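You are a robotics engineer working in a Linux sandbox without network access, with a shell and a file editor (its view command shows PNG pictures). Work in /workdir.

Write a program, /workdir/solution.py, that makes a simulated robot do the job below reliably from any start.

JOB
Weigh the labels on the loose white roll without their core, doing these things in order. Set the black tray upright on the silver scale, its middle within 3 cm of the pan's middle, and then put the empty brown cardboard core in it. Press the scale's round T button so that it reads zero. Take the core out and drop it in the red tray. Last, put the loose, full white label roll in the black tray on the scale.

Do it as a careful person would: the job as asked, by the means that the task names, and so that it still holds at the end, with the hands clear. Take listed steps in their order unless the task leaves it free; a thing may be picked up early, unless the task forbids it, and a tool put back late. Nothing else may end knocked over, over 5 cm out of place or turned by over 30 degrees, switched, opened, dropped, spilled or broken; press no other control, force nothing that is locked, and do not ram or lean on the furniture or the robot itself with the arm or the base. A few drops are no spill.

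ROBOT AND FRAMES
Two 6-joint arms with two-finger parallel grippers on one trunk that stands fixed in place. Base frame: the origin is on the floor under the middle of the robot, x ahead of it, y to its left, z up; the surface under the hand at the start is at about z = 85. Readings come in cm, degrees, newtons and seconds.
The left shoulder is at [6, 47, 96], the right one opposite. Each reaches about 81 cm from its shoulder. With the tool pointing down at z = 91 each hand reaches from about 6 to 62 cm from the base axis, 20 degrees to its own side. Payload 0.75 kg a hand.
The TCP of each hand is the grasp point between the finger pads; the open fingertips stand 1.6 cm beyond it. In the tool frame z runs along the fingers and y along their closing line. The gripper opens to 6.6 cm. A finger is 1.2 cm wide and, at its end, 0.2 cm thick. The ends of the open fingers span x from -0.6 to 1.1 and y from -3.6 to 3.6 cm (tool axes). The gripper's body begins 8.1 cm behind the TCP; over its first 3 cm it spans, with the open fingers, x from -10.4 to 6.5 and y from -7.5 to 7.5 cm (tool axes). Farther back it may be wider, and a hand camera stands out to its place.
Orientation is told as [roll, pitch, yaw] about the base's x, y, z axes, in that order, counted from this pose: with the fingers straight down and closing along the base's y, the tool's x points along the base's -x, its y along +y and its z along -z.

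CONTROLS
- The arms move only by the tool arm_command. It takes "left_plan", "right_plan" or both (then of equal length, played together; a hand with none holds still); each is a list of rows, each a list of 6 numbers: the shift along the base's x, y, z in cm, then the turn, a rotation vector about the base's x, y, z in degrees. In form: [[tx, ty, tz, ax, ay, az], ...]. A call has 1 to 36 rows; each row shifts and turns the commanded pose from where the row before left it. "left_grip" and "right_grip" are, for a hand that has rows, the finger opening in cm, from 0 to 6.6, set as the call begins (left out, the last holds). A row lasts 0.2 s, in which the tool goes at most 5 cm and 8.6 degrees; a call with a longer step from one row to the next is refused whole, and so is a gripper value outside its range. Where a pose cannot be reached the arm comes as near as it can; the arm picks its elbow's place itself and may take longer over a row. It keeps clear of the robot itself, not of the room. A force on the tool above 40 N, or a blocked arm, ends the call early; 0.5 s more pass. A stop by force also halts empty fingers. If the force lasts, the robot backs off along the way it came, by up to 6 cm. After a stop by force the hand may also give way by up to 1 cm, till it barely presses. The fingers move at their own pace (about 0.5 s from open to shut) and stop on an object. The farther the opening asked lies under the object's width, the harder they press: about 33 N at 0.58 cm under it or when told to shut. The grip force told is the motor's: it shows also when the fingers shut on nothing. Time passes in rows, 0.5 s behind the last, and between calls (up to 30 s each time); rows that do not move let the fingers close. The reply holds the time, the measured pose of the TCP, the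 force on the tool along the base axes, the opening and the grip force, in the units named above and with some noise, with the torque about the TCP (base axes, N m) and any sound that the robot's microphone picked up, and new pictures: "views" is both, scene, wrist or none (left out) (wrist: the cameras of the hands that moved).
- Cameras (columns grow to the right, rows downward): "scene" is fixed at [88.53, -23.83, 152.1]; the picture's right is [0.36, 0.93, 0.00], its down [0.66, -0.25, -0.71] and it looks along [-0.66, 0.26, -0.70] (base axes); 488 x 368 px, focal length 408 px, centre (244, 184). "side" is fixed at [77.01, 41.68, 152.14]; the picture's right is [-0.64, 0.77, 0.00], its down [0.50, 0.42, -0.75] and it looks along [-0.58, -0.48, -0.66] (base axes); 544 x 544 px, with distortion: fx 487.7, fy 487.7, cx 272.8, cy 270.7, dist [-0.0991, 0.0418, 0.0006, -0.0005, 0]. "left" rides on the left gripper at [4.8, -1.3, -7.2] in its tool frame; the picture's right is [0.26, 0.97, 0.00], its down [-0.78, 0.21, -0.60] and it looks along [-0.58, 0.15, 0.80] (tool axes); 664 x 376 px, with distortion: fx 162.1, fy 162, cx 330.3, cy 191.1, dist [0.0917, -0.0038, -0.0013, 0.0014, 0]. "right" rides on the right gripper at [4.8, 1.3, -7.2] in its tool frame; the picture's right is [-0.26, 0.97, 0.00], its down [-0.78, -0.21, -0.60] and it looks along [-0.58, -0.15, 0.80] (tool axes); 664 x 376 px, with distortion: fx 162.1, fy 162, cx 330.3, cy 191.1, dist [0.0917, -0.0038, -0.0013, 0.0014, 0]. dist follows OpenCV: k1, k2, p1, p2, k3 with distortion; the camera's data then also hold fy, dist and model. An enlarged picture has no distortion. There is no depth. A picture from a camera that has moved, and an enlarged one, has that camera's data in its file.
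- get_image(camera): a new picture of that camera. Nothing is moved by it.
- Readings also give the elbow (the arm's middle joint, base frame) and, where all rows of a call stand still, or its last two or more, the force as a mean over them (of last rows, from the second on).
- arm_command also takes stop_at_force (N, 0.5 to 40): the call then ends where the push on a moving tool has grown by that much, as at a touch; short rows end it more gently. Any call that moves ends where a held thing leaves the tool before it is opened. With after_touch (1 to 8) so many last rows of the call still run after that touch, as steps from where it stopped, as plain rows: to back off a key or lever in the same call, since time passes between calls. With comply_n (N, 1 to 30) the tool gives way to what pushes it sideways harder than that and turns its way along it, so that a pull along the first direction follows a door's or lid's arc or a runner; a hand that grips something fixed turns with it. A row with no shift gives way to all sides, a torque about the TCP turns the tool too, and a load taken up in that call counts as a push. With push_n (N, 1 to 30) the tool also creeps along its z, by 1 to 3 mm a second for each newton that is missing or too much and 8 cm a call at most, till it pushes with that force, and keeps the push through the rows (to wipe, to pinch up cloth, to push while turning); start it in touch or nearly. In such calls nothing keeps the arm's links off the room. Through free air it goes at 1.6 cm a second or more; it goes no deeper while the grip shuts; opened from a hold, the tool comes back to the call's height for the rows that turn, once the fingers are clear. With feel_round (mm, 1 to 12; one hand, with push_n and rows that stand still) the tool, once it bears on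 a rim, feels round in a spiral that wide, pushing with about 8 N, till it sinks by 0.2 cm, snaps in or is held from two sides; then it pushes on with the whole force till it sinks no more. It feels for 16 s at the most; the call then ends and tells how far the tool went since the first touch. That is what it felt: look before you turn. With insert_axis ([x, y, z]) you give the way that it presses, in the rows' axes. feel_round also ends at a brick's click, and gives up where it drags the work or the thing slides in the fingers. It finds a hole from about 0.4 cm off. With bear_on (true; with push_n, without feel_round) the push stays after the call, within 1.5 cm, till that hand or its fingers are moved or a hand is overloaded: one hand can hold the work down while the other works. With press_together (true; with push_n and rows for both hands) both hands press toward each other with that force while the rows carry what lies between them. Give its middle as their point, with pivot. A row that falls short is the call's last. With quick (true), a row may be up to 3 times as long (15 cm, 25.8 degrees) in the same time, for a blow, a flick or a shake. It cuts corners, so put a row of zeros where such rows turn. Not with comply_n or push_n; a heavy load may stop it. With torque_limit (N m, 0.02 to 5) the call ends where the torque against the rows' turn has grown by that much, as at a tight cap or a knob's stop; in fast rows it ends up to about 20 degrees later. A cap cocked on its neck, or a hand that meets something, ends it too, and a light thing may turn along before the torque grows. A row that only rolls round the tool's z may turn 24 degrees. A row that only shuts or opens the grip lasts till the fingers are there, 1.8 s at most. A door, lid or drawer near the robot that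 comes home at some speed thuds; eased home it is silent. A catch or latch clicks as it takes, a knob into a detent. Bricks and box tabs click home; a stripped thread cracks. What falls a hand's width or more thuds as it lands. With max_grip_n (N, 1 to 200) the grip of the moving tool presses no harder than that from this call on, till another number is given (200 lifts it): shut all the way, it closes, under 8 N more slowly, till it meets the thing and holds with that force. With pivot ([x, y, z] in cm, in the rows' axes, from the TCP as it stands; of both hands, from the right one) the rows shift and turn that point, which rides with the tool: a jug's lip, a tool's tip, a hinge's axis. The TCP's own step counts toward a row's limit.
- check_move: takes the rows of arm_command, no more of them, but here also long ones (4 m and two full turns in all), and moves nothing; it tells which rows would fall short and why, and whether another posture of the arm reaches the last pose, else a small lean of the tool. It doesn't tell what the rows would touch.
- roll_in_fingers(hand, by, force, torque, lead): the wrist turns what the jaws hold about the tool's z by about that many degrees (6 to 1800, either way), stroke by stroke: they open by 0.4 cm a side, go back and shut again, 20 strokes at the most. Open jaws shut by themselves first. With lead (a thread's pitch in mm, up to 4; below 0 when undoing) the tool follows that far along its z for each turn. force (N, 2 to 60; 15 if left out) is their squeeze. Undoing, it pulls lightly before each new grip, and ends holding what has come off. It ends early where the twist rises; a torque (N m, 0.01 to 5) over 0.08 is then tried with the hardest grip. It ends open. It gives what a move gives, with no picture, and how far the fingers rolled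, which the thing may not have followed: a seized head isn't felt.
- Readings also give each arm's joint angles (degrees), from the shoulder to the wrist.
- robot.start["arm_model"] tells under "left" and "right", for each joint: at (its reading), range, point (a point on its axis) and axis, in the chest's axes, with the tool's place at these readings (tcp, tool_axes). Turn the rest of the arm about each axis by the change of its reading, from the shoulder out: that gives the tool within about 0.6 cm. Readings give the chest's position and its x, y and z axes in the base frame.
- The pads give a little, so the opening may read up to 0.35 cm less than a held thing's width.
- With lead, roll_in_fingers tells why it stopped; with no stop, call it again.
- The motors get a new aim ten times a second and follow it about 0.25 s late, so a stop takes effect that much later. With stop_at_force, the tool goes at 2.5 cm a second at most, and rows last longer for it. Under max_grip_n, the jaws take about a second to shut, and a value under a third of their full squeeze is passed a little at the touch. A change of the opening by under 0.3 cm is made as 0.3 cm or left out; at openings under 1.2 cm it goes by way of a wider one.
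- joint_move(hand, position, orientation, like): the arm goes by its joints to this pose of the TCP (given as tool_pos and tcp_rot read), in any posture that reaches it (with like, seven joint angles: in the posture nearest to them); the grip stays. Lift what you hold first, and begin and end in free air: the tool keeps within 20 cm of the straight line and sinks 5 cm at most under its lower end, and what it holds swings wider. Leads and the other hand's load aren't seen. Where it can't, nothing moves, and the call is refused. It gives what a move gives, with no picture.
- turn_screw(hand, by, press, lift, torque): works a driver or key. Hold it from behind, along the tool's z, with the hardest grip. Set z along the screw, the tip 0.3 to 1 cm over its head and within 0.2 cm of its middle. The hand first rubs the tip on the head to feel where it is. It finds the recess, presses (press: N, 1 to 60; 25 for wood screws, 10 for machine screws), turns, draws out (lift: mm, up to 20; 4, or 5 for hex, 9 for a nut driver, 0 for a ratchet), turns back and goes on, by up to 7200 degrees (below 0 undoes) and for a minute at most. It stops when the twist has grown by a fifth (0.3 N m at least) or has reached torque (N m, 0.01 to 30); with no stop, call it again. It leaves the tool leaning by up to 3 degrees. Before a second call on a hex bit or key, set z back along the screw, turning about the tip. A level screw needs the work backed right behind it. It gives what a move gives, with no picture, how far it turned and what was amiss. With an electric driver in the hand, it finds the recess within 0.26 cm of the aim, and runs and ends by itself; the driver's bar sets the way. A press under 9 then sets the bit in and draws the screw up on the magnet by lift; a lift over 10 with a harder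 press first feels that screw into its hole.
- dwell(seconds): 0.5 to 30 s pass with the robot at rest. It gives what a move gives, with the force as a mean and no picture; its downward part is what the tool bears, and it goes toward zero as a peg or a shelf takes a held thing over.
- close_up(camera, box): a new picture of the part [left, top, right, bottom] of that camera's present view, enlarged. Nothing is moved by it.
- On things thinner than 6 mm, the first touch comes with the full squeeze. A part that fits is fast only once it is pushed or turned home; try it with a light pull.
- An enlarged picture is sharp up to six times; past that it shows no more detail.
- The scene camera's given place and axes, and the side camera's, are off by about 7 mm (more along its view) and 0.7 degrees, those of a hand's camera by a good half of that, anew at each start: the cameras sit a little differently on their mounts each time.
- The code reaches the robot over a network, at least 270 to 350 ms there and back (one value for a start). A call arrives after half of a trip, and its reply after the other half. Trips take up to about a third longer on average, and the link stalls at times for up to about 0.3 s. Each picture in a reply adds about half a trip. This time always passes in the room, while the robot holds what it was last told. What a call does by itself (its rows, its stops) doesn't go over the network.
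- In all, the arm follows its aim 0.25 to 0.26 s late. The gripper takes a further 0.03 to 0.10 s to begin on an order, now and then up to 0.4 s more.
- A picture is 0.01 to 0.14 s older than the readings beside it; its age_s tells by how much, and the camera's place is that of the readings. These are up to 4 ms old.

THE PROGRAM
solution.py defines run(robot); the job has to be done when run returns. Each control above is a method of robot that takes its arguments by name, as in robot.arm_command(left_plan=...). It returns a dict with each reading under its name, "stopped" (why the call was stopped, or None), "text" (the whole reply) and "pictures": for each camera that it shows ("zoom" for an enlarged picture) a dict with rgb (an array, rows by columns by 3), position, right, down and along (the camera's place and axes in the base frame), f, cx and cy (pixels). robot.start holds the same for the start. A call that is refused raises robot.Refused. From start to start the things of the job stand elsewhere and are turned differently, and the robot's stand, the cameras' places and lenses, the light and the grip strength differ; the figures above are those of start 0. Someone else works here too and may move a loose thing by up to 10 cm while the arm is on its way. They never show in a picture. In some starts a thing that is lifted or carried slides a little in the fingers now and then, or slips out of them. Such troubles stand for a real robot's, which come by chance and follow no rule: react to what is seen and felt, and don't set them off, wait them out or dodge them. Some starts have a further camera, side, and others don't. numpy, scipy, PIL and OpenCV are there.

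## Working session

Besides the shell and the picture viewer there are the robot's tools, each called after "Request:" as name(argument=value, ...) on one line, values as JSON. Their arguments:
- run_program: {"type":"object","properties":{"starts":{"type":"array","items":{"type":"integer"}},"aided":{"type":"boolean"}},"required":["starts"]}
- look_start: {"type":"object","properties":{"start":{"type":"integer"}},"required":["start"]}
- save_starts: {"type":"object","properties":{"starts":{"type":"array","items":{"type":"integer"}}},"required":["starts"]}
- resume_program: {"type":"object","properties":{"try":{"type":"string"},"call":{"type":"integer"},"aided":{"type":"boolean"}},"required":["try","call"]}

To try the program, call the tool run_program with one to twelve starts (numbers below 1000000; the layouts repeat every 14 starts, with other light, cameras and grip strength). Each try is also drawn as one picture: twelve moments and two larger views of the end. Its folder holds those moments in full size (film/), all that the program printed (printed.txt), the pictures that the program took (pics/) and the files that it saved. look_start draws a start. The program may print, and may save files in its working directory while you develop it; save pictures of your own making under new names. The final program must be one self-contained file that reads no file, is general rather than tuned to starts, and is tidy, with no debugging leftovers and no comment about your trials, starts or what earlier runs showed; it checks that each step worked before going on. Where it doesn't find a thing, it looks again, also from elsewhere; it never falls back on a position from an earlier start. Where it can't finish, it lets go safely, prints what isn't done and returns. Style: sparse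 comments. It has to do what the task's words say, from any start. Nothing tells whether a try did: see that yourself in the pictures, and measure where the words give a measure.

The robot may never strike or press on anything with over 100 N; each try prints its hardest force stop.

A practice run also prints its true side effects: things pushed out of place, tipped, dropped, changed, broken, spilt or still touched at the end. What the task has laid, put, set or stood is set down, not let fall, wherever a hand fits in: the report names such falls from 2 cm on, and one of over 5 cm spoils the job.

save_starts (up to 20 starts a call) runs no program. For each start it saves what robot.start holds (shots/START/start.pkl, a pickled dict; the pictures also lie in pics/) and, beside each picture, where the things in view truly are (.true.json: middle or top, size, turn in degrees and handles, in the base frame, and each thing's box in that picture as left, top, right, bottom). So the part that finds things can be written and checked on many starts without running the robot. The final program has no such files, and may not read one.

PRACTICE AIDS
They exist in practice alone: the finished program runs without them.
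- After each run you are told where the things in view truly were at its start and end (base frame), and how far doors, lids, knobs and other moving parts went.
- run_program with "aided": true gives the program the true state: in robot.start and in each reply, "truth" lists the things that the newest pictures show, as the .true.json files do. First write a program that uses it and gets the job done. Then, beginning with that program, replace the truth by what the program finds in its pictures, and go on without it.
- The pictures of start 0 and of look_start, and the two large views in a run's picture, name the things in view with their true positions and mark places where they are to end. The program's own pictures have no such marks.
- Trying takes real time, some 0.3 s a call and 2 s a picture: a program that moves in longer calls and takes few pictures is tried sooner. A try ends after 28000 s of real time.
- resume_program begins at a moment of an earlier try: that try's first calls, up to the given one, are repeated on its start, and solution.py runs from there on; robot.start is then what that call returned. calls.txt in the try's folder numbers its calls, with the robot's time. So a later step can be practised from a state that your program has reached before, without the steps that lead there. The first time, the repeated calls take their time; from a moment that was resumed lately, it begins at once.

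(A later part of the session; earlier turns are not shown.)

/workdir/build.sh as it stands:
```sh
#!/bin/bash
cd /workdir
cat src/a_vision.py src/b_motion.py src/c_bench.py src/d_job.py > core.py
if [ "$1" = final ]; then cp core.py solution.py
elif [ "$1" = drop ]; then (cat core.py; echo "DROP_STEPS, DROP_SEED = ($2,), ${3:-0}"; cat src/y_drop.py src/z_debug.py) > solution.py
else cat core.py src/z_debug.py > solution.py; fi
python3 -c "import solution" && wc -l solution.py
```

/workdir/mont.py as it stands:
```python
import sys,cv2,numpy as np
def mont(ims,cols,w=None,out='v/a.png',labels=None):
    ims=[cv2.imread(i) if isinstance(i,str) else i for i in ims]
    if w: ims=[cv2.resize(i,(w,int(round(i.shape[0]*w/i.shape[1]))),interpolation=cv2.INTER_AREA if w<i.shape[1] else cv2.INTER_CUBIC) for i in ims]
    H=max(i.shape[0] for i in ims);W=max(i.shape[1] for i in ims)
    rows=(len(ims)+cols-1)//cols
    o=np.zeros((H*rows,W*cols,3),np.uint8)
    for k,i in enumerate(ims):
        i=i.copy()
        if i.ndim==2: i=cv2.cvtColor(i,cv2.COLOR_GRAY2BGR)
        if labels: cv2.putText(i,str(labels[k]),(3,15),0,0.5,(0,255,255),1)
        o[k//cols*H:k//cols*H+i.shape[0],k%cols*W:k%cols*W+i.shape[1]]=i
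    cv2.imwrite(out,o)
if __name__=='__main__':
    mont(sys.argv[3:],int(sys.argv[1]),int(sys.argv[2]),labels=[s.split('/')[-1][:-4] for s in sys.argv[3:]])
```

Request:
run_program(starts=[202,209,200,213], aided=true)

```text
start 202: the program ran to its end; ended at 228 s after 171 calls; force stops 0; side effects: none; picture: runs/026_start202/film.png
truly, at the start (base frame, cm): weighing tray middle [40.2, 25.4, 86.1], turned -34.0 degrees; parts scale pan top [54.8, -5.0, 86.8], turned -90.0 degrees; empty label core middle [41.6, -30.4, 86.3], turned -34.0 degrees; parts scale tare button middle [44.4, -10.5, 86.9], slid to -0.0 (shut 0.0, open 0.2); reject tray middle [34.0, -19.0, 86.1], turned -90.0 degrees; spare label roll middle [34.3, 5.6, 86.3], turned -70.0 degrees; 1000 microfarad 16 volt radial capacitor middle [34.0, -21.6, 86.0], turned 16.0 degrees; 1000 microfarad 16 volt radial capacitor middle [34.0, -19.0, 86.0], turned 8.0 degrees; 1000 microfarad 16 volt radial capacitor middle [34.0, -16.4, 86.0], turned 0.0 degrees; tester cover middle [56.4, -22.8, 92.0], turned to -0.0 degrees (shut 0.0, open 100.0); tester start key middle [55.8, -31.5, 90.2], slid to -0.0 (shut 0.0, open 0.2); tester switch middle [55.5, -36.3, 90.8], slid to 0.0 (shut 0.0, open 1.4); parts scale middle [53.0, -5.0, 85.9], turned -90.0 degrees; tester dial middle [61.8, -32.5, 90.9], turned to 0.0 degrees (shut 0.0, open 120.0); capacitor tester middle [61.0, -29.0, 90.0], turned -90.0 degrees; printer switch middle [58.3, 11.7, 91.3], slid to 0.0 (shut 0.0, open 1.4)
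truly, at the end (base frame, cm): weighing tray middle [40.2, 25.4, 86.1], turned -34.0 degrees; parts scale pan top [54.8, -5.0, 86.8], turned -90.0 degrees; empty label core middle [41.6, -30.4, 86.3], turned -34.0 degrees; parts scale tare button middle [44.4, -10.5, 86.9], slid to -0.0 (shut 0.0, open 0.2); reject tray middle [34.0, -19.0, 86.1], turned -90.0 degrees; spare label roll middle [34.3, 5.6, 86.3], turned -70.0 degrees; 1000 microfarad 16 volt radial capacitor middle [34.0, -21.6, 86.0], turned 16.0 degrees; 1000 microfarad 16 volt radial capacitor middle [34.0, -19.0, 86.0], turned 8.0 degrees; 1000 microfarad 16 volt radial capacitor middle [34.0, -16.4, 86.0], turned 0.0 degrees; tester switch middle [55.5, -36.3, 90.8], slid to 0.0 (shut 0.0, open 1.4); tester start key middle [55.8, -31.5, 90.2], slid to -0.0 (shut 0.0, open 0.2); tester cover middle [56.4, -22.8, 92.0], turned to -0.0 degrees (shut 0.0, open 100.0); print key middle [58.1, 18.5, 90.7], slid to -0.0 (shut 0.0, open 0.2); tester dial middle [61.8, -32.5, 90.9], turned to 0.0 degrees (shut 0.0, open 120.0); capacitor tester middle [61.0, -29.0, 90.0], turned -90.0 degrees; lot card middle [57.0, 52.0, 85.0], turned -90.0 degrees
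truly, parts that move: parts scale tare button slides from 0 (shut) to 2 (open) mm: -0 at the start, -0 to 2 on the way, -0 at the end; tester cover turns from 0 (shut) to 100 (open) degrees: -0 at the start, -0 to -0 on the way, -0 at the end; tester start key slides from 0 (shut) to 2 (open) mm: -0 at the start, -0 to -0 on the way, -0 at the end; tester switch slides from 0 (shut) to 14 (open) mm: 0 at the start, 0 to 0 on the way, 0 at the end; tester dial turns from 0 (shut) to 120 (open) degrees: 0 at the start, 0 to 0 on the way, 0 at the end; printer switch slides from 0 (shut) to 14 (open) mm: 0 at the start, 0 to 0 on the way, 0 at the end; print key slides from 0 (shut) to 2 (open) mm: -0 at the start, -0 to -0 on the way, -0 at the end
r 48/19 n 1 OK e [0.  0.  0.2] F 10.7 | r 18/13 n 1 OK e [-0.  -0.  -0.1] F 10.2 | r 48/18 n 1 OK e [ 0.  -0.   0.1] F 8.6 | r -20/12 n 1 OK e [-0.1  0.  -0. ] F 9.7 | r 16/13 n 1 OK e [ 0.  -0.  -0.1] F 7.6 | r 49/17 n 1 OK e [ 0.  -0.   0.1] F 9.1 | r -20/12 n 1 OK e [ 0.   0.1 -0. ] F 4.1 | r 18/13 n 1 OK e [ 0.1  0.1 -0. ] F 9.9 |

start 209: the program ran to its end; ended at 225 s after 152 calls; force stops 0; side effects: none; picture: runs/026_start209/film.png
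truly, at the start (base frame, cm): weighing tray middle [40.7, 30.8, 86.1], turned -137.0 degrees; parts scale pan top [54.8, 5.0, 86.8], turned -90.0 degrees; empty label core middle [47.0, -22.5, 86.3], turned 136.0 degrees; parts scale tare button middle [44.4, -0.5, 86.9], slid to -0.0 (shut 0.0, open 0.2); reject tray middle [34.0, -9.0, 86.1], turned -90.0 degrees; spare label roll middle [39.5, 18.0, 86.3], turned -173.0 degrees; 1000 microfarad 16 volt radial capacitor middle [34.0, -6.4, 86.0], turned 0.0 degrees; 1000 microfarad 16 volt radial capacitor middle [34.0, -9.0, 86.0], turned 8.0 degrees; 1000 microfarad 16 volt radial capacitor middle [34.0, -11.6, 86.0], turned 16.0 degrees; parts scale middle [53.0, 5.0, 85.9], turned -90.0 degrees; printer switch middle [58.3, 21.7, 91.3], slid to 0.0 (shut 0.0, open 1.4); tester cover middle [56.4, -12.8, 92.0], turned to -0.0 degrees (shut 0.0, open 100.0); print key middle [58.1, 28.5, 90.7], slid to -0.0 (shut 0.0, open 0.2); tester start key middle [55.8, -21.5, 90.2], slid to -0.0 (shut 0.0, open 0.2); label printer middle [61.1, 25.0, 87.7], turned -90.0 degrees; tester switch middle [55.5, -26.3, 90.8], slid to 0.0 (shut 0.0, open 1.4)
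truly, at the end (base frame, cm): weighing tray middle [40.7, 30.8, 86.1], turned -137.0 degrees; parts scale pan top [54.8, 5.0, 86.8], turned -90.0 degrees; empty label core middle [47.0, -22.5, 86.3], turned 136.0 degrees; parts scale tare button middle [44.4, -0.5, 86.9], slid to -0.0 (shut 0.0, open 0.2); reject tray middle [34.0, -9.0, 86.1], turned -90.0 degrees; spare label roll middle [39.5, 18.0, 86.3], turned -173.0 degrees; 1000 microfarad 16 volt radial capacitor middle [34.0, -11.6, 86.0], turned 16.0 degrees; 1000 microfarad 16 volt radial capacitor middle [34.0, -9.0, 86.0], turned 8.0 degrees; 1000 microfarad 16 volt radial capacitor middle [34.0, -6.4, 86.0], turned 0.0 degrees; tester switch middle [55.5, -26.3, 90.8], slid to 0.0 (shut 0.0, open 1.4); tester start key middle [55.8, -21.5, 90.2], slid to -0.0 (shut 0.0, open 0.2); print key middle [58.1, 28.5, 90.7], slid to -0.0 (shut 0.0, open 0.2); printer switch middle [58.3, 21.7, 91.3], slid to 0.0 (shut 0.0, open 1.4); tester cover middle [56.4, -12.8, 92.0], turned to -0.0 degrees (shut 0.0, open 100.0); tester dial middle [61.8, -22.5, 90.9], turned to 0.0 degrees (shut 0.0, open 120.0); label printer middle [61.1, 25.0, 87.7], turned -90.0 degrees
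truly, parts that move: parts scale tare button slides from 0 (shut) to 2 (open) mm: -0 at the start, -0 to 2 on the way, -0 at the end; printer switch slides from 0 (shut) to 14 (open) mm: 0 at the start, 0 to 0 on the way, 0 at the end; tester cover turns from 0 (shut) to 100 (open) degrees: -0 at the start, -0 to -0 on the way, -0 at the end; print key slides from 0 (shut) to 2 (open) mm: -0 at the start, -0 to -0 on the way, -0 at the end; tester start key slides from 0 (shut) to 2 (open) mm: -0 at the start, -0 to -0 on the way, -0 at the end; tester switch slides from 0 (shut) to 14 (open) mm: 0 at the start, 0 to 0 on the way, 0 at the end; printer lid turns from 0 (shut) to 100 (open) degrees: -0 at the start, -0 to -0 on the way, -0 at the end; tester dial turns from 0 (shut) to 120 (open) degrees: 0 at the start, 0 to 0 on the way, 0 at the end
r 41/25 n 1 OK e [-0.1  0.1  0.2] F 3.7 | l -40/20 n 1 OK e [ 0.  -0.1  0.1] F 2.4 | r 41/25 n 1 OK e [-0.   0.   0.1] F 4.5 | l -40/20 n 1 OK e [ 0.1 -0.1  0. ] F 0.5 | r 14/30 n 1 OK e [-0.1  0.1  0.2] F 9.6 | l -13/29 n 1 OK e [-0.2 -0.2  0.1] F 6.7 | r 41/25 n 1 OK e [0.  0.3 0.2] F 5.5 | l -40/19 n 1 OK e [-0. -0. -0.] F 3.6 |

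start 200: the program ran to its end; ended at 243 s after 158 calls; force stops 0; side effects: none; picture: runs/026_start200/film.png
truly, at the start (base frame, cm): weighing tray middle [33.5, 20.1, 86.1], turned -69.0 degrees; parts scale pan top [49.8, 0.0, 86.8], turned -90.0 degrees; empty label core middle [29.0, -5.2, 86.3], turned -39.0 degrees; parts scale tare button middle [39.4, -5.5, 86.9], slid to -0.0 (shut 0.0, open 0.2); reject tray middle [29.0, -14.0, 86.1], turned -90.0 degrees; spare label roll middle [32.2, 9.3, 86.3], turned 7.0 degrees; 1000 microfarad 16 volt radial capacitor middle [29.0, -11.4, 86.0], turned 0.0 degrees; 1000 microfarad 16 volt radial capacitor middle [29.0, -14.0, 86.0], turned 8.0 degrees; 1000 microfarad 16 volt radial capacitor middle [29.0, -16.6, 86.0], turned 16.0 degrees; tester cover middle [51.4, -17.8, 92.0], turned to -0.0 degrees (shut 0.0, open 100.0); parts scale middle [48.0, 0.0, 85.9], turned -90.0 degrees; tester start key middle [50.8, -26.5, 90.2], slid to -0.0 (shut 0.0, open 0.2); printer switch middle [53.3, 16.7, 91.3], slid to 0.0 (shut 0.0, open 1.4); print key middle [53.1, 23.5, 90.7], slid to -0.0 (shut 0.0, open 0.2); tester switch middle [50.5, -31.3, 90.8], slid to 0.0 (shut 0.0, open 1.4); capacitor tester middle [56.0, -24.0, 90.0], turned -90.0 degrees
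truly, at the end (base frame, cm): weighing tray middle [33.5, 20.1, 86.1], turned -69.0 degrees; parts scale pan top [49.8, 0.0, 86.8], turned -90.0 degrees; empty label core middle [29.0, -5.2, 86.3], turned -39.0 degrees; parts scale tare button middle [39.4, -5.5, 86.9], slid to -0.0 (shut 0.0, open 0.2); reject tray middle [29.0, -14.0, 86.1], turned -90.0 degrees; spare label roll middle [32.2, 9.3, 86.3], turned 7.0 degrees; 1000 microfarad 16 volt radial capacitor middle [29.0, -16.6, 86.0], turned 16.0 degrees; 1000 microfarad 16 volt radial capacitor middle [29.0, -14.0, 86.0], turned 8.0 degrees; 1000 microfarad 16 volt radial capacitor middle [29.0, -11.4, 86.0], turned 0.0 degrees; tester switch middle [50.5, -31.3, 90.8], slid to 0.0 (shut 0.0, open 1.4); tester start key middle [50.8, -26.5, 90.2], slid to -0.0 (shut 0.0, open 0.2); print key middle [53.1, 23.5, 90.7], slid to -0.0 (shut 0.0, open 0.2); tester cover middle [51.4, -17.8, 92.0], turned to -0.0 degrees (shut 0.0, open 100.0); tester dial middle [56.8, -27.5, 90.9], turned to 0.0 degrees (shut 0.0, open 120.0); printer switch middle [53.3, 16.7, 91.3], slid to 0.0 (shut 0.0, open 1.4); capacitor tester middle [56.0, -24.0, 90.0], turned -90.0 degrees
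truly, parts that move: parts scale tare button slides from 0 (shut) to 2 (open) mm: -0 at the start, -0 to 2 on the way, -0 at the end; tester cover turns from 0 (shut) to 100 (open) degrees: -0 at the start, -0 to -0 on the way, -0 at the end; tester start key slides from 0 (shut) to 2 (open) mm: -0 at the start, -0 to -0 on the way, -0 at the end; printer switch slides from 0 (shut) to 14 (open) mm: 0 at the start, 0 to 0 on the way, 0 at the end; print key slides from 0 (shut) to 2 (open) mm: -0 at the start, -0 to -0 on the way, -0 at the end; tester switch slides from 0 (shut) to 14 (open) mm: 0 at the start, 0 to 0 on the way, 0 at the end; tester dial turns from 0 (shut) to 120 (open) degrees: 0 at the start, 0 to 0 on the way, 0 at the end
r 47/21 n 1 OK e [0.1 0.1 0.3] F 5.9 | r 23/14 n 1 OK e [-0.1 -0.   0. ] F 10.3 | l -46/25 n 1 OK e [ 0.  -0.1  0. ] F 3.5 | r 53/19 n 1 OK e [ 0.1 -0.1  0.3] F 12.7 | r 30/12 n 1 OK e [-0.1 -0.   0. ] F 11.3 | l -46/25 n 1 OK e [-0.  0.  0.] F 9.1 | r 52/18 n 1 OK e [0.1 0.1 0.2] F 3.3 | l -12/24 n 1 OK e [-0.2  0.   0. ] F 9.7 |

start 213: the program ran to its end; ended at 226 s after 153 calls; force stops 0; side effects: none; picture: runs/026_start213/film.png
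truly, at the start (base frame, cm): weighing tray middle [36.9, 29.4, 86.1], turned 36.0 degrees; parts scale pan top [49.8, 0.0, 86.8], turned -90.0 degrees; empty label core middle [40.7, -23.8, 86.3], turned 131.0 degrees; parts scale tare button middle [39.4, -5.5, 86.9], slid to -0.0 (shut 0.0, open 0.2); reject tray middle [29.0, -14.0, 86.1], turned -90.0 degrees; spare label roll middle [25.8, 4.0, 86.3], turned 100.0 degrees; 1000 microfarad 16 volt radial capacitor middle [29.0, -16.6, 86.0], turned 16.0 degrees; 1000 microfarad 16 volt radial capacitor middle [29.0, -14.0, 86.0], turned 8.0 degrees; 1000 microfarad 16 volt radial capacitor middle [29.0, -11.4, 86.0], turned 0.0 degrees; tester cover middle [51.4, -17.8, 92.0], turned to -0.0 degrees (shut 0.0, open 100.0); tester start key middle [50.8, -26.5, 90.2], slid to -0.0 (shut 0.0, open 0.2); tester switch middle [50.5, -31.3, 90.8], slid to 0.0 (shut 0.0, open 1.4); parts scale middle [48.0, 0.0, 85.9], turned -90.0 degrees; printer switch middle [53.3, 16.7, 91.3], slid to 0.0 (shut 0.0, open 1.4); tester dial middle [56.8, -27.5, 90.9], turned to 0.0 degrees (shut 0.0, open 120.0); capacitor tester middle [56.0, -24.0, 90.0], turned -90.0 degrees
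truly, at the end (base frame, cm): weighing tray middle [36.9, 29.4, 86.1], turned 36.0 degrees; parts scale pan top [49.8, 0.0, 86.8], turned -90.0 degrees; empty label core middle [40.7, -23.8, 86.3], turned 131.0 degrees; parts scale tare button middle [39.4, -5.5, 86.9], slid to -0.0 (shut 0.0, open 0.2); reject tray middle [29.0, -14.0, 86.1], turned -90.0 degrees; spare label roll middle [25.8, 4.0, 86.3], turned 100.0 degrees; 1000 microfarad 16 volt radial capacitor middle [29.0, -16.6, 86.0], turned 16.0 degrees; 1000 microfarad 16 volt radial capacitor middle [29.0, -14.0, 86.0], turned 8.0 degrees; 1000 microfarad 16 volt radial capacitor middle [29.0, -11.4, 86.0], turned 0.0 degrees; tester switch middle [50.5, -31.3, 90.8], slid to 0.0 (shut 0.0, open 1.4); tester start key middle [50.8, -26.5, 90.2], slid to -0.0 (shut 0.0, open 0.2); print key middle [53.1, 23.5, 90.7], slid to -0.0 (shut 0.0, open 0.2); tester cover middle [51.4, -17.8, 92.0], turned to -0.0 degrees (shut 0.0, open 100.0); printer switch middle [53.3, 16.7, 91.3], slid to 0.0 (shut 0.0, open 1.4); tester dial middle [56.8, -27.5, 90.9], turned to 0.0 degrees (shut 0.0, open 120.0); capacitor tester middle [56.0, -24.0, 90.0], turned -90.0 degrees
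truly, parts that move: parts scale tare button slides from 0 (shut) to 2 (open) mm: -0 at the start, -0 to 2 on the way, -0 at the end; tester cover turns from 0 (shut) to 100 (open) degrees: -0 at the start, -0 to -0 on the way, -0 at the end; tester start key slides from 0 (shut) to 2 (open) mm: -0 at the start, -0 to -0 on the way, -0 at the end; tester switch slides from 0 (shut) to 14 (open) mm: 0 at the start, 0 to 0 on the way, 0 at the end; printer switch slides from 0 (shut) to 14 (open) mm: 0 at the start, 0 to 0 on the way, 0 at the end; tester dial turns from 0 (shut) to 120 (open) degrees: 0 at the start, 0 to 0 on the way, 0 at the end; print key slides from 0 (shut) to 2 (open) mm: -0 at the start, -0 to -0 on the way, -0 at the end
r 50/17 n 1 OK e [-0.   0.1 -0. ] F 3.1 | r 11/12 n 1 OK e [-0.1  0.2 -0.2] F 9.2 | l -46/26 n 2 OK e [ 0.3 -0.  -0.1] F 9.0 | r 54/17 n 1 OK e [0. 0. 0.] F 8.3 | r 11/12 n 1 OK e [ 0.   0.1 -0.2] F 10.7 | l -46/26 n 1 OK e [-0.1 -0.1 -0. ] F 3.0 | r -23/17 n 1 OK e [-0.1  0.2 -0. ] F 7.5 | r 49/19 n 1 OK e [ 0. -0. -0.] F 8.3 |
```

```bash
cd /workdir; cat > t34.py <<'E'
import cv2,numpy as np,glob,sys,json
from mont import mont
ims=[];lab=[]
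for d in sorted(glob.glob('runs/026_*')):
    fs=sorted(glob.glob(d+'/pics/*.png')); 
    # zooms straight after a hand picture
    zs=[f for a,f in zip(fs,fs[1:]) if 'zoom' in f and ('right' in a or 'left' in a)]
    for f in zs[:8]:
        im=cv2.imread(f); ims.append(cv2.resize(cv2.convertScaleAbs(im,alpha=1.6),(244,184))); lab.append(d[-3:])
mont(ims,8,244,out='v/a.png',labels=lab)
E
python3 t34.py
```

```text
(no output)
```

View /workdir/v/a.png

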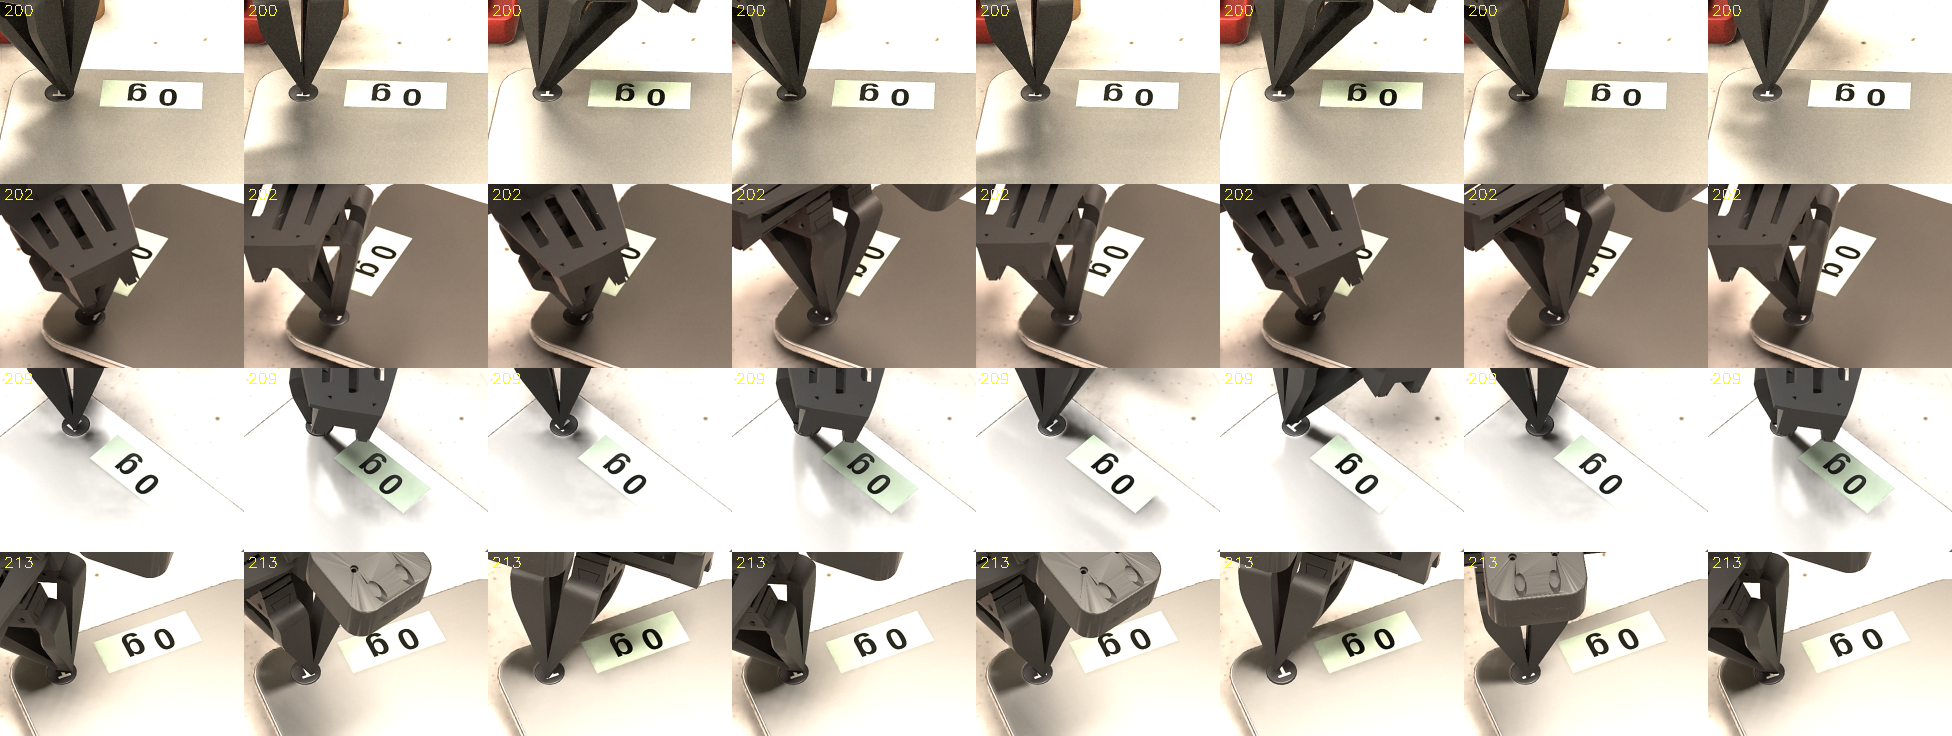

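```bash
cd /workdir; ./build.sh final; cp solution.py final_v3.py; awk 'length>120' solution.py | wc -l; python3 -m pyflakes solution.py 2>&1 | head; diff final_v2.py solution.py
```

```text
999 solution.py
0
python3.13: No module named pyflakes
763c763
<         self.presses, self.clicked, self.tared = 0, False, False
---
>         self.pressed = self.clicked = self.tared = False
939,942c939,945
<         self.home_in(SCALE, tool, (2, 0.7))
<         self.presses += 1
<         self.arm.send([STILL] * 8, push_n=min(2 + 3 * self.presses, 12), insert_axis=[0, 0, -1])
<         self.clicked = 'click' in (self.arm.state.get('heard') or '')
---
>         touch = self.home_in(SCALE, tool, (2, 0.7)) @ tool
>         self.pressed = True
>         for depth in (0.3, 0.5, 0.75, 1.0):
>             self.arm.move(touch.shifted(-depth * UP), pace=0.4)
>             self.clicked = 'click' in (self.arm.state.get('heard') or '')
>             if self.clicked:
>                 break
965c968
<             zero = self.presses and bench.display()
---
>             zero = self.pressed and bench.display()
```

Request:
run_program(starts=[303,304,305,306,307,308,309,310,311,312,313,314])

```text
start 303: the program ran to its end; ended at 243 s after 171 calls; force stops 0; side effects: none; picture: runs/027_start303/film.png
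truly, at the start (base frame, cm): weighing tray middle [38.0, 18.0, 86.1], turned -90.0 degrees; parts scale pan top [49.8, 0.0, 86.8], turned -90.0 degrees; empty label core middle [33.8, -23.8, 86.3], turned -58.0 degrees; parts scale tare button middle [39.4, -5.5, 86.9], slid to -0.0 (shut 0.0, open 0.2); reject tray middle [29.0, -14.0, 86.1], turned -90.0 degrees; spare label roll middle [29.9, 21.5, 86.3], turned -100.0 degrees; 1000 microfarad 16 volt radial capacitor middle [29.0, -14.0, 86.0], turned 8.0 degrees; 1000 microfarad 16 volt radial capacitor middle [29.0, -16.6, 86.0], turned 16.0 degrees; 1000 microfarad 16 volt radial capacitor middle [29.0, -11.4, 86.0], turned 0.0 degrees; tester cover middle [51.4, -17.8, 92.0], turned to -0.0 degrees (shut 0.0, open 100.0); tester start key middle [50.8, -26.5, 90.2], slid to -0.0 (shut 0.0, open 0.2); tester switch middle [50.5, -31.3, 90.8], slid to 0.0 (shut 0.0, open 1.4); parts scale middle [48.0, 0.0, 85.9], turned -90.0 degrees; tester dial middle [56.8, -27.5, 90.9], turned to 0.0 degrees (shut 0.0, open 120.0); printer switch middle [53.3, 16.7, 91.3], slid to 0.0 (shut 0.0, open 1.4); capacitor tester middle [56.0, -24.0, 90.0], turned -90.0 degrees
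truly, at the end (base frame, cm): weighing tray middle [49.6, -0.1, 87.9], turned -138.0 degrees; parts scale pan top [49.8, 0.0, 86.8], turned -90.0 degrees; empty label core middle [26.8, -10.2, 87.2], turned -69.0 degrees; parts scale tare button middle [39.4, -5.5, 86.9], slid to -0.0 (shut 0.0, open 0.2); reject tray middle [29.0, -14.0, 86.1], turned -90.0 degrees; spare label roll middle [49.8, 0.1, 88.5], turned -121.0 degrees; 1000 microfarad 16 volt radial capacitor middle [29.0, -16.6, 86.0], turned 16.0 degrees; 1000 microfarad 16 volt radial capacitor middle [29.0, -14.0, 86.0], turned 8.0 degrees; 1000 microfarad 16 volt radial capacitor middle [29.3, -11.6, 86.0], turned 1.0 degrees; tester switch middle [50.5, -31.3, 90.8], slid to 0.0 (shut 0.0, open 1.4); tester start key middle [50.8, -26.5, 90.2], slid to -0.0 (shut 0.0, open 0.2); print key middle [53.1, 23.5, 90.7], slid to -0.0 (shut 0.0, open 0.2); tester cover middle [51.4, -17.8, 92.0], turned to -0.0 degrees (shut 0.0, open 100.0); printer switch middle [53.3, 16.7, 91.3], slid to 0.0 (shut 0.0, open 1.4); tester dial middle [56.8, -27.5, 90.9], turned to 0.0 degrees (shut 0.0, open 120.0); capacitor tester middle [56.0, -24.0, 90.0], turned -90.0 degrees
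truly, parts that move: parts scale tare button slides from 0 (shut) to 2 (open) mm: -0 at the start, -0 to 2 on the way, -0 at the end; tester cover turns from 0 (shut) to 100 (open) degrees: -0 at the start, -0 to -0 on the way, -0 at the end; tester start key slides from 0 (shut) to 2 (open) mm: -0 at the start, -0 to -0 on the way, -0 at the end; tester switch slides from 0 (shut) to 14 (open) mm: 0 at the start, 0 to 0 on the way, 0 at the end; tester dial turns from 0 (shut) to 120 (open) degrees: 0 at the start, 0 to 0 on the way, 0 at the end; printer switch slides from 0 (shut) to 14 (open) mm: 0 at the start, 0 to 0 on the way, 0 at the end; print key slides from 0 (shut) to 2 (open) mm: -0 at the start, -0 to -0 on the way, -0 at the end; printer lid turns from 0 (shut) to 100 (open) degrees: -0 at the start, -0 to -0 on the way, -0 at the end
Next: set the black tray on the scale
Trouble: the black tray is not where it was expected
Next: set the black tray on the scale
Next: put the core in the black tray
Next: zero the scale
Next: drop the core in the red tray
Next: put the label roll in the black tray
Done: the scale shows the weight of the labels without their core.

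start 304: the program ran to its end; ended at 267 s after 192 calls; force stops 0; side effects: none; picture: runs/027_start304/film.png
truly, at the start (base frame, cm): weighing tray middle [33.6, 24.7, 86.1], turned 45.0 degrees; parts scale pan top [49.8, 5.0, 86.8], turned -90.0 degrees; empty label core middle [37.7, -12.0, 86.3], turned 8.0 degrees; parts scale tare button middle [39.4, -0.5, 86.9], slid to -0.0 (shut 0.0, open 0.2); reject tray middle [29.0, -9.0, 86.1], turned -90.0 degrees; spare label roll middle [31.5, 5.8, 86.3], turned 122.0 degrees; 1000 microfarad 16 volt radial capacitor middle [29.0, -11.6, 86.0], turned 16.0 degrees; 1000 microfarad 16 volt radial capacitor middle [29.0, -9.0, 86.0], turned 8.0 degrees; 1000 microfarad 16 volt radial capacitor middle [29.0, -6.4, 86.0], turned 0.0 degrees; tester cover middle [51.4, -12.8, 92.0], turned to -0.0 degrees (shut 0.0, open 100.0); tester start key middle [50.8, -21.5, 90.2], slid to -0.0 (shut 0.0, open 0.2); printer switch middle [53.3, 21.7, 91.3], slid to 0.0 (shut 0.0, open 1.4); tester switch middle [50.5, -26.3, 90.8], slid to 0.0 (shut 0.0, open 1.4); parts scale middle [48.0, 5.0, 85.9], turned -90.0 degrees; print key middle [53.1, 28.5, 90.7], slid to -0.0 (shut 0.0, open 0.2); tester dial middle [56.8, -22.5, 90.9], turned to 0.0 degrees (shut 0.0, open 120.0)
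truly, at the end (base frame, cm): weighing tray middle [49.9, 4.7, 87.9], turned 41.0 degrees; parts scale pan top [49.8, 5.0, 86.8], turned -90.0 degrees; empty label core middle [31.3, -12.7, 87.2], turned 18.0 degrees; parts scale tare button middle [39.4, -0.5, 86.9], slid to -0.0 (shut 0.0, open 0.2); reject tray middle [29.0, -9.0, 86.1], turned -90.0 degrees; spare label roll middle [50.0, 5.0, 88.5], turned 131.0 degrees; 1000 microfarad 16 volt radial capacitor middle [29.0, -11.6, 86.0], turned 16.0 degrees; tester switch middle [50.5, -26.3, 90.8], slid to 0.0 (shut 0.0, open 1.4); 1000 microfarad 16 volt radial capacitor middle [29.0, -9.0, 86.0], turned 8.0 degrees; print key middle [53.1, 28.5, 90.7], slid to -0.0 (shut 0.0, open 0.2); tester start key middle [50.8, -21.5, 90.2], slid to -0.0 (shut 0.0, open 0.2); 1000 microfarad 16 volt radial capacitor middle [29.0, -6.4, 86.0], turned 0.0 degrees; printer switch middle [53.3, 21.7, 91.3], slid to 0.0 (shut 0.0, open 1.4); tester cover middle [51.4, -12.8, 92.0], turned to -0.0 degrees (shut 0.0, open 100.0); tester dial middle [56.8, -22.5, 90.9], turned to 0.0 degrees (shut 0.0, open 120.0); label printer middle [56.1, 25.0, 87.7], turned -90.0 degrees
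truly, parts that move: parts scale tare button slides from 0 (shut) to 2 (open) mm: -0 at the start, -0 to 1.6 on the way, -0 at the end; tester cover turns from 0 (shut) to 100 (open) degrees: -0 at the start, -0 to -0 on the way, -0 at the end; tester start key slides from 0 (shut) to 2 (open) mm: -0 at the start, -0 to -0 on the way, -0 at the end; printer switch slides from 0 (shut) to 14 (open) mm: 0 at the start, 0 to 0 on the way, 0 at the end; tester switch slides from 0 (shut) to 14 (open) mm: 0 at the start, 0 to 0 on the way, 0 at the end; print key slides from 0 (shut) to 2 (open) mm: -0 at the start, -0 to -0 on the way, -0 at the end; tester dial turns from 0 (shut) to 120 (open) degrees: 0 at the start, 0 to 0 on the way, 0 at the end; printer lid turns from 0 (shut) to 100 (open) degrees: -0 at the start, -0 to -0 on the way, -0 at the end
Next: set the black tray on the scale
Trouble: the black tray is not where it was expected
Next: set the black tray on the scale
Next: put the core in the black tray
Next: zero the scale
Next: drop the core in the red tray
Next: put the label roll in the black tray
Done: the scale shows the weight of the labels without their core.

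start 305: the program ran to its end; ended at 231 s after 148 calls; force stops 0; side effects: none; picture: runs/027_start305/film.png
truly, at the start (base frame, cm): weighing tray middle [36.9, 28.1, 86.1], turned 74.0 degrees; parts scale pan top [49.8, 0.0, 86.8], turned -90.0 degrees; empty label core middle [29.7, -22.7, 86.3], turned 80.0 degrees; parts scale tare button middle [39.4, -5.5, 86.9], slid to -0.0 (shut 0.0, open 0.2); reject tray middle [29.0, -14.0, 86.1], turned -90.0 degrees; spare label roll middle [26.5, 9.3, 86.3], turned 119.0 degrees; 1000 microfarad 16 volt radial capacitor middle [29.0, -11.4, 86.0], turned 0.0 degrees; 1000 microfarad 16 volt radial capacitor middle [29.0, -14.0, 86.0], turned 8.0 degrees; 1000 microfarad 16 volt radial capacitor middle [29.0, -16.6, 86.0], turned 16.0 degrees; tester cover middle [51.4, -17.8, 92.0], turned to -0.0 degrees (shut 0.0, open 100.0); printer switch middle [53.3, 16.7, 91.3], slid to 0.0 (shut 0.0, open 1.4); print key middle [53.1, 23.5, 90.7], slid to -0.0 (shut 0.0, open 0.2); tester start key middle [50.8, -26.5, 90.2], slid to -0.0 (shut 0.0, open 0.2); parts scale middle [48.0, 0.0, 85.9], turned -90.0 degrees; tester switch middle [50.5, -31.3, 90.8], slid to 0.0 (shut 0.0, open 1.4); label printer middle [56.1, 20.0, 87.7], turned -90.0 degrees
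truly, at the end (base frame, cm): weighing tray middle [49.7, 0.2, 87.9], turned 60.0 degrees; parts scale pan top [49.8, 0.0, 86.8], turned -90.0 degrees; empty label core middle [31.1, -17.3, 87.2], turned 104.0 degrees; parts scale tare button middle [39.4, -5.5, 86.9], slid to -0.0 (shut 0.0, open 0.2); reject tray middle [29.0, -14.0, 86.1], turned -90.0 degrees; spare label roll middle [49.5, 0.2, 88.5], turned 124.0 degrees; 1000 microfarad 16 volt radial capacitor middle [29.4, -16.9, 86.0], turned 17.0 degrees; 1000 microfarad 16 volt radial capacitor middle [29.0, -14.0, 86.1], turned 8.0 degrees; 1000 microfarad 16 volt radial capacitor middle [29.0, -11.4, 86.1], turned 0.0 degrees; tester switch middle [50.5, -31.3, 90.8], slid to 0.0 (shut 0.0, open 1.4); tester start key middle [50.8, -26.5, 90.2], slid to -0.0 (shut 0.0, open 0.2); tester cover middle [51.4, -17.8, 92.0], turned to -0.0 degrees (shut 0.0, open 100.0); print key middle [53.1, 23.5, 90.7], slid to -0.0 (shut 0.0, open 0.2); tester dial middle [56.8, -27.5, 90.9], turned to 0.0 degrees (shut 0.0, open 120.0); printer switch middle [53.3, 16.7, 91.3], slid to 0.0 (shut 0.0, open 1.4); capacitor tester middle [56.0, -24.0, 90.0], turned -90.0 degrees
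truly, parts that move: parts scale tare button slides from 0 (shut) to 2 (open) mm: -0 at the start, -0 to 1.9 on the way, -0 at the end; tester cover turns from 0 (shut) to 100 (open) degrees: -0 at the start, -0 to -0 on the way, -0 at the end; printer switch slides from 0 (shut) to 14 (open) mm: 0 at the start, 0 to 0 on the way, 0 at the end; print key slides from 0 (shut) to 2 (open) mm: -0 at the start, -0 to -0 on the way, -0 at the end; tester start key slides from 0 (shut) to 2 (open) mm: -0 at the start, -0 to -0 on the way, -0 at the end; tester switch slides from 0 (shut) to 14 (open) mm: 0 at the start, 0 to 0 on the way, 0 at the end; printer lid turns from 0 (shut) to 100 (open) degrees: -0 at the start, -0 to -0 on the way, -0 at the end; tester dial turns from 0 (shut) to 120 (open) degrees: 0 at the start, 0 to 0 on the way, 0 at the end
Next: set the black tray on the scale
Next: put the core in the black tray
Next: zero the scale
Next: drop the core in the red tray
Next: put the label roll in the black tray
Done: the scale shows the weight of the labels without their core.

start 306: the program ran to its end; ended at 238 s after 155 calls; force stops 0; side effects: none; picture: runs/027_start306/film.png
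truly, at the start (base frame, cm): weighing tray middle [33.8, 12.6, 86.1], turned 136.0 degrees; parts scale pan top [54.8, 5.0, 86.8], turned -90.0 degrees; empty label core middle [45.6, -22.6, 86.3], turned 33.0 degrees; parts scale tare button middle [44.4, -0.5, 86.9], slid to -0.0 (shut 0.0, open 0.2); reject tray middle [34.0, -9.0, 86.1], turned -90.0 degrees; spare label roll middle [32.1, 28.3, 86.3], turned -10.0 degrees; 1000 microfarad 16 volt radial capacitor middle [34.0, -6.4, 86.0], turned 0.0 degrees; 1000 microfarad 16 volt radial capacitor middle [34.0, -9.0, 86.0], turned 8.0 degrees; 1000 microfarad 16 volt radial capacitor middle [34.0, -11.6, 86.0], turned 16.0 degrees; parts scale middle [53.0, 5.0, 85.9], turned -90.0 degrees; printer switch middle [58.3, 21.7, 91.3], slid to 0.0 (shut 0.0, open 1.4); tester cover middle [56.4, -12.8, 92.0], turned to -0.0 degrees (shut 0.0, open 100.0); print key middle [58.1, 28.5, 90.7], slid to -0.0 (shut 0.0, open 0.2); tester start key middle [55.8, -21.5, 90.2], slid to -0.0 (shut 0.0, open 0.2); label printer middle [61.1, 25.0, 87.7], turned -90.0 degrees; tester switch middle [55.5, -26.3, 90.8], slid to 0.0 (shut 0.0, open 1.4)
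truly, at the end (base frame, cm): weighing tray middle [54.5, 5.0, 87.9], turned 157.0 degrees; parts scale pan top [54.8, 5.0, 86.8], turned -90.0 degrees; empty label core middle [31.8, -12.5, 87.2], turned 95.0 degrees; parts scale tare button middle [44.4, -0.5, 86.9], slid to -0.0 (shut 0.0, open 0.2); reject tray middle [33.7, -9.1, 86.1], turned -91.0 degrees; spare label roll middle [54.4, 5.3, 88.5], turned -29.0 degrees; 1000 microfarad 16 volt radial capacitor middle [33.7, -12.1, 86.0], turned 15.0 degrees; 1000 microfarad 16 volt radial capacitor middle [33.7, -9.1, 86.1], turned 7.0 degrees; 1000 microfarad 16 volt radial capacitor middle [33.8, -6.5, 86.1], turned -1.0 degrees; tester switch middle [55.5, -26.3, 90.8], slid to 0.0 (shut 0.0, open 1.4); print key middle [58.1, 28.5, 90.7], slid to -0.0 (shut 0.0, open 0.2); tester start key middle [55.8, -21.5, 90.2], slid to -0.0 (shut 0.0, open 0.2); printer switch middle [58.3, 21.7, 91.3], slid to 0.0 (shut 0.0, open 1.4); tester cover middle [56.4, -12.8, 92.0], turned to -0.0 degrees (shut 0.0, open 100.0); tester dial middle [61.8, -22.5, 90.9], turned to 0.0 degrees (shut 0.0, open 120.0); label printer middle [61.1, 25.0, 87.7], turned -90.0 degrees
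truly, parts that move: parts scale tare button slides from 0 (shut) to 2 (open) mm: -0 at the start, -0 to 2 on the way, -0 at the end; printer switch slides from 0 (shut) to 14 (open) mm: 0 at the start, 0 to 0 on the way, 0 at the end; tester cover turns from 0 (shut) to 100 (open) degrees: -0 at the start, -0 to -0 on the way, -0 at the end; print key slides from 0 (shut) to 2 (open) mm: -0 at the start, -0 to -0 on the way, -0 at the end; tester start key slides from 0 (shut) to 2 (open) mm: -0 at the start, -0 to -0 on the way, -0 at the end; tester switch slides from 0 (shut) to 14 (open) mm: 0 at the start, 0 to 0 on the way, 0 at the end; printer lid turns from 0 (shut) to 100 (open) degrees: -0 at the start, -0 to -0 on the way, -0 at the end; tester dial turns from 0 (shut) to 120 (open) degrees: 0 at the start, 0 to 0 on the way, 0 at the end
Next: set the black tray on the scale
Next: put the core in the black tray
Next: zero the scale
Next: drop the core in the red tray
Next: put the label roll in the black tray
Done: the scale shows the weight of the labels without their core.

start 307: the program ran to its end; ended at 257 s after 172 calls; force stops 0; side effects: none; picture: runs/027_start307/film.png
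truly, at the start (base frame, cm): weighing tray middle [40.7, 30.8, 86.1], turned -137.0 degrees; parts scale pan top [54.8, 5.0, 86.8], turned -90.0 degrees; empty label core middle [47.0, -22.5, 86.3], turned 136.0 degrees; parts scale tare button middle [44.4, -0.5, 86.9], slid to -0.0 (shut 0.0, open 0.2); reject tray middle [34.0, -9.0, 86.1], turned -90.0 degrees; spare label roll middle [39.5, 18.0, 86.3], turned -173.0 degrees; 1000 microfarad 16 volt radial capacitor middle [34.0, -6.4, 86.0], turned 0.0 degrees; 1000 microfarad 16 volt radial capacitor middle [34.0, -9.0, 86.0], turned 8.0 degrees; 1000 microfarad 16 volt radial capacitor middle [34.0, -11.6, 86.0], turned 16.0 degrees; printer switch middle [58.3, 21.7, 91.3], slid to 0.0 (shut 0.0, open 1.4); parts scale middle [53.0, 5.0, 85.9], turned -90.0 degrees; tester cover middle [56.4, -12.8, 92.0], turned to -0.0 degrees (shut 0.0, open 100.0); print key middle [58.1, 28.5, 90.7], slid to -0.0 (shut 0.0, open 0.2); tester start key middle [55.8, -21.5, 90.2], slid to -0.0 (shut 0.0, open 0.2); label printer middle [61.1, 25.0, 87.7], turned -90.0 degrees; tester switch middle [55.5, -26.3, 90.8], slid to 0.0 (shut 0.0, open 1.4)
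truly, at the end (base frame, cm): weighing tray middle [55.2, 6.1, 87.9], turned -140.0 degrees; parts scale pan top [54.8, 5.0, 86.8], turned -90.0 degrees; empty label core middle [36.5, -12.7, 87.1], turned 105.0 degrees; parts scale tare button middle [44.4, -0.5, 86.9], slid to -0.0 (shut 0.0, open 0.2); reject tray middle [34.2, -9.1, 86.1], turned -89.0 degrees; spare label roll middle [55.6, 6.1, 88.5], turned 166.0 degrees; 1000 microfarad 16 volt radial capacitor middle [33.9, -11.5, 86.0], turned 21.0 degrees; 1000 microfarad 16 volt radial capacitor middle [34.2, -9.1, 86.1], turned 9.0 degrees; 1000 microfarad 16 volt radial capacitor middle [34.1, -6.5, 86.1], turned 1.0 degrees; tester switch middle [55.5, -26.3, 90.8], slid to 0.0 (shut 0.0, open 1.4); tester start key middle [55.8, -21.5, 90.2], slid to -0.0 (shut 0.0, open 0.2); print key middle [58.1, 28.5, 90.7], slid to -0.0 (shut 0.0, open 0.2); printer switch middle [58.3, 21.7, 91.3], slid to 0.0 (shut 0.0, open 1.4); tester cover middle [56.4, -12.8, 92.0], turned to -0.0 degrees (shut 0.0, open 100.0); tester dial middle [61.8, -22.5, 90.9], turned to 0.0 degrees (shut 0.0, open 120.0); label printer middle [61.1, 25.0, 87.7], turned -90.0 degrees
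truly, parts that move: parts scale tare button slides from 0 (shut) to 2 (open) mm: -0 at the start, -0 to 0.9 on the way, -0 at the end; printer switch slides from 0 (shut) to 14 (open) mm: 0 at the start, 0 to 0 on the way, 0 at the end; tester cover turns from 0 (shut) to 100 (open) degrees: -0 at the start, -0 to -0 on the way, -0 at the end; print key slides from 0 (shut) to 2 (open) mm: -0 at the start, -0 to -0 on the way, -0 at the end; tester start key slides from 0 (shut) to 2 (open) mm: -0 at the start, -0 to -0 on the way, -0 at the end; tester switch slides from 0 (shut) to 14 (open) mm: 0 at the start, 0 to 0 on the way, 0 at the end; printer lid turns from 0 (shut) to 100 (open) degrees: -0 at the start, -0 to -0 on the way, -0 at the end; tester dial turns from 0 (shut) to 120 (open) degrees: 0 at the start, 0 to 0 on the way, 0 at the end
Next: set the black tray on the scale
Trouble: the black tray is not where it was expected
Next: set the black tray on the scale
Next: put the core in the black tray
Next: zero the scale
Next: drop the core in the red tray
Next: put the label roll in the black tray
Done: the scale shows the weight of the labels without their core.

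start 308: the program ran to its end; ended at 224 s after 149 calls; force stops 0; side effects: none; picture: runs/027_start308/film.png
truly, at the start (base frame, cm): weighing tray middle [38.4, 23.0, 86.1], turned -135.0 degrees; parts scale pan top [54.8, 0.0, 86.8], turned -90.0 degrees; empty label core middle [42.1, -27.3, 86.3], turned 161.0 degrees; parts scale tare button middle [44.4, -5.5, 86.9], slid to -0.0 (shut 0.0, open 0.2); reject tray middle [34.0, -14.0, 86.1], turned -90.0 degrees; spare label roll middle [30.7, 1.0, 86.3], turned -9.0 degrees; 1000 microfarad 16 volt radial capacitor middle [34.0, -16.6, 86.0], turned 16.0 degrees; 1000 microfarad 16 volt radial capacitor middle [34.0, -14.0, 86.0], turned 8.0 degrees; 1000 microfarad 16 volt radial capacitor middle [34.0, -11.4, 86.0], turned 0.0 degrees; tester cover middle [56.4, -17.8, 92.0], turned to -0.0 degrees (shut 0.0, open 100.0); parts scale middle [53.0, 0.0, 85.9], turned -90.0 degrees; tester start key middle [55.8, -26.5, 90.2], slid to -0.0 (shut 0.0, open 0.2); tester switch middle [55.5, -31.3, 90.8], slid to 0.0 (shut 0.0, open 1.4); printer switch middle [58.3, 16.7, 91.3], slid to 0.0 (shut 0.0, open 1.4); tester dial middle [61.8, -27.5, 90.9], turned to 0.0 degrees (shut 0.0, open 120.0); print key middle [58.1, 23.5, 90.7], slid to -0.0 (shut 0.0, open 0.2)
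truly, at the end (base frame, cm): weighing tray middle [54.9, 0.4, 87.9], turned -121.0 degrees; parts scale pan top [54.8, 0.0, 86.8], turned -90.0 degrees; empty label core middle [36.3, -17.4, 87.2], turned 112.0 degrees; parts scale tare button middle [44.4, -5.5, 86.9], slid to -0.0 (shut 0.0, open 0.2); reject tray middle [34.0, -14.0, 86.1], turned -90.0 degrees; spare label roll middle [55.1, 0.6, 88.5], turned -4.0 degrees; 1000 microfarad 16 volt radial capacitor middle [34.1, -16.3, 86.1], turned 16.0 degrees; 1000 microfarad 16 volt radial capacitor middle [34.0, -14.0, 86.1], turned 8.0 degrees; 1000 microfarad 16 volt radial capacitor middle [34.0, -11.4, 86.1], turned 0.0 degrees; tester switch middle [55.5, -31.3, 90.8], slid to 0.0 (shut 0.0, open 1.4); tester start key middle [55.8, -26.5, 90.2], slid to -0.0 (shut 0.0, open 0.2); tester cover middle [56.4, -17.8, 92.0], turned to -0.0 degrees (shut 0.0, open 100.0); print key middle [58.1, 23.5, 90.7], slid to -0.0 (shut 0.0, open 0.2); tester dial middle [61.8, -27.5, 90.9], turned to 0.0 degrees (shut 0.0, open 120.0); printer switch middle [58.3, 16.7, 91.3], slid to 0.0 (shut 0.0, open 1.4); capacitor tester middle [61.0, -24.0, 90.0], turned -90.0 degrees
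truly, parts that move: parts scale tare button slides from 0 (shut) to 2 (open) mm: -0 at the start, -0 to 2 on the way, -0 at the end; tester cover turns from 0 (shut) to 100 (open) degrees: -0 at the start, -0 to -0 on the way, -0 at the end; tester start key slides from 0 (shut) to 2 (open) mm: -0 at the start, -0 to -0 on the way, -0 at the end; tester switch slides from 0 (shut) to 14 (open) mm: 0 at the start, 0 to 0 on the way, 0 at the end; printer switch slides from 0 (shut) to 14 (open) mm: 0 at the start, 0 to 0 on the way, 0 at the end; tester dial turns from 0 (shut) to 120 (open) degrees: 0 at the start, 0 to 0 on the way, 0 at the end; print key slides from 0 (shut) to 2 (open) mm: -0 at the start, -0 to -0 on the way, -0 at the end; printer lid turns from 0 (shut) to 100 (open) degrees: -0 at the start, -0 to -0 on the way, -0 at the end
Next: set the black tray on the scale
Next: put the core in the black tray
Next: zero the scale
Next: drop the core in the red tray
Next: put the label roll in the black tray
Done: the scale shows the weight of the labels without their core.

start 309: the program ran to its end; ended at 231 s after 163 calls; force stops 0; side effects: none; picture: runs/027_start309/film.png
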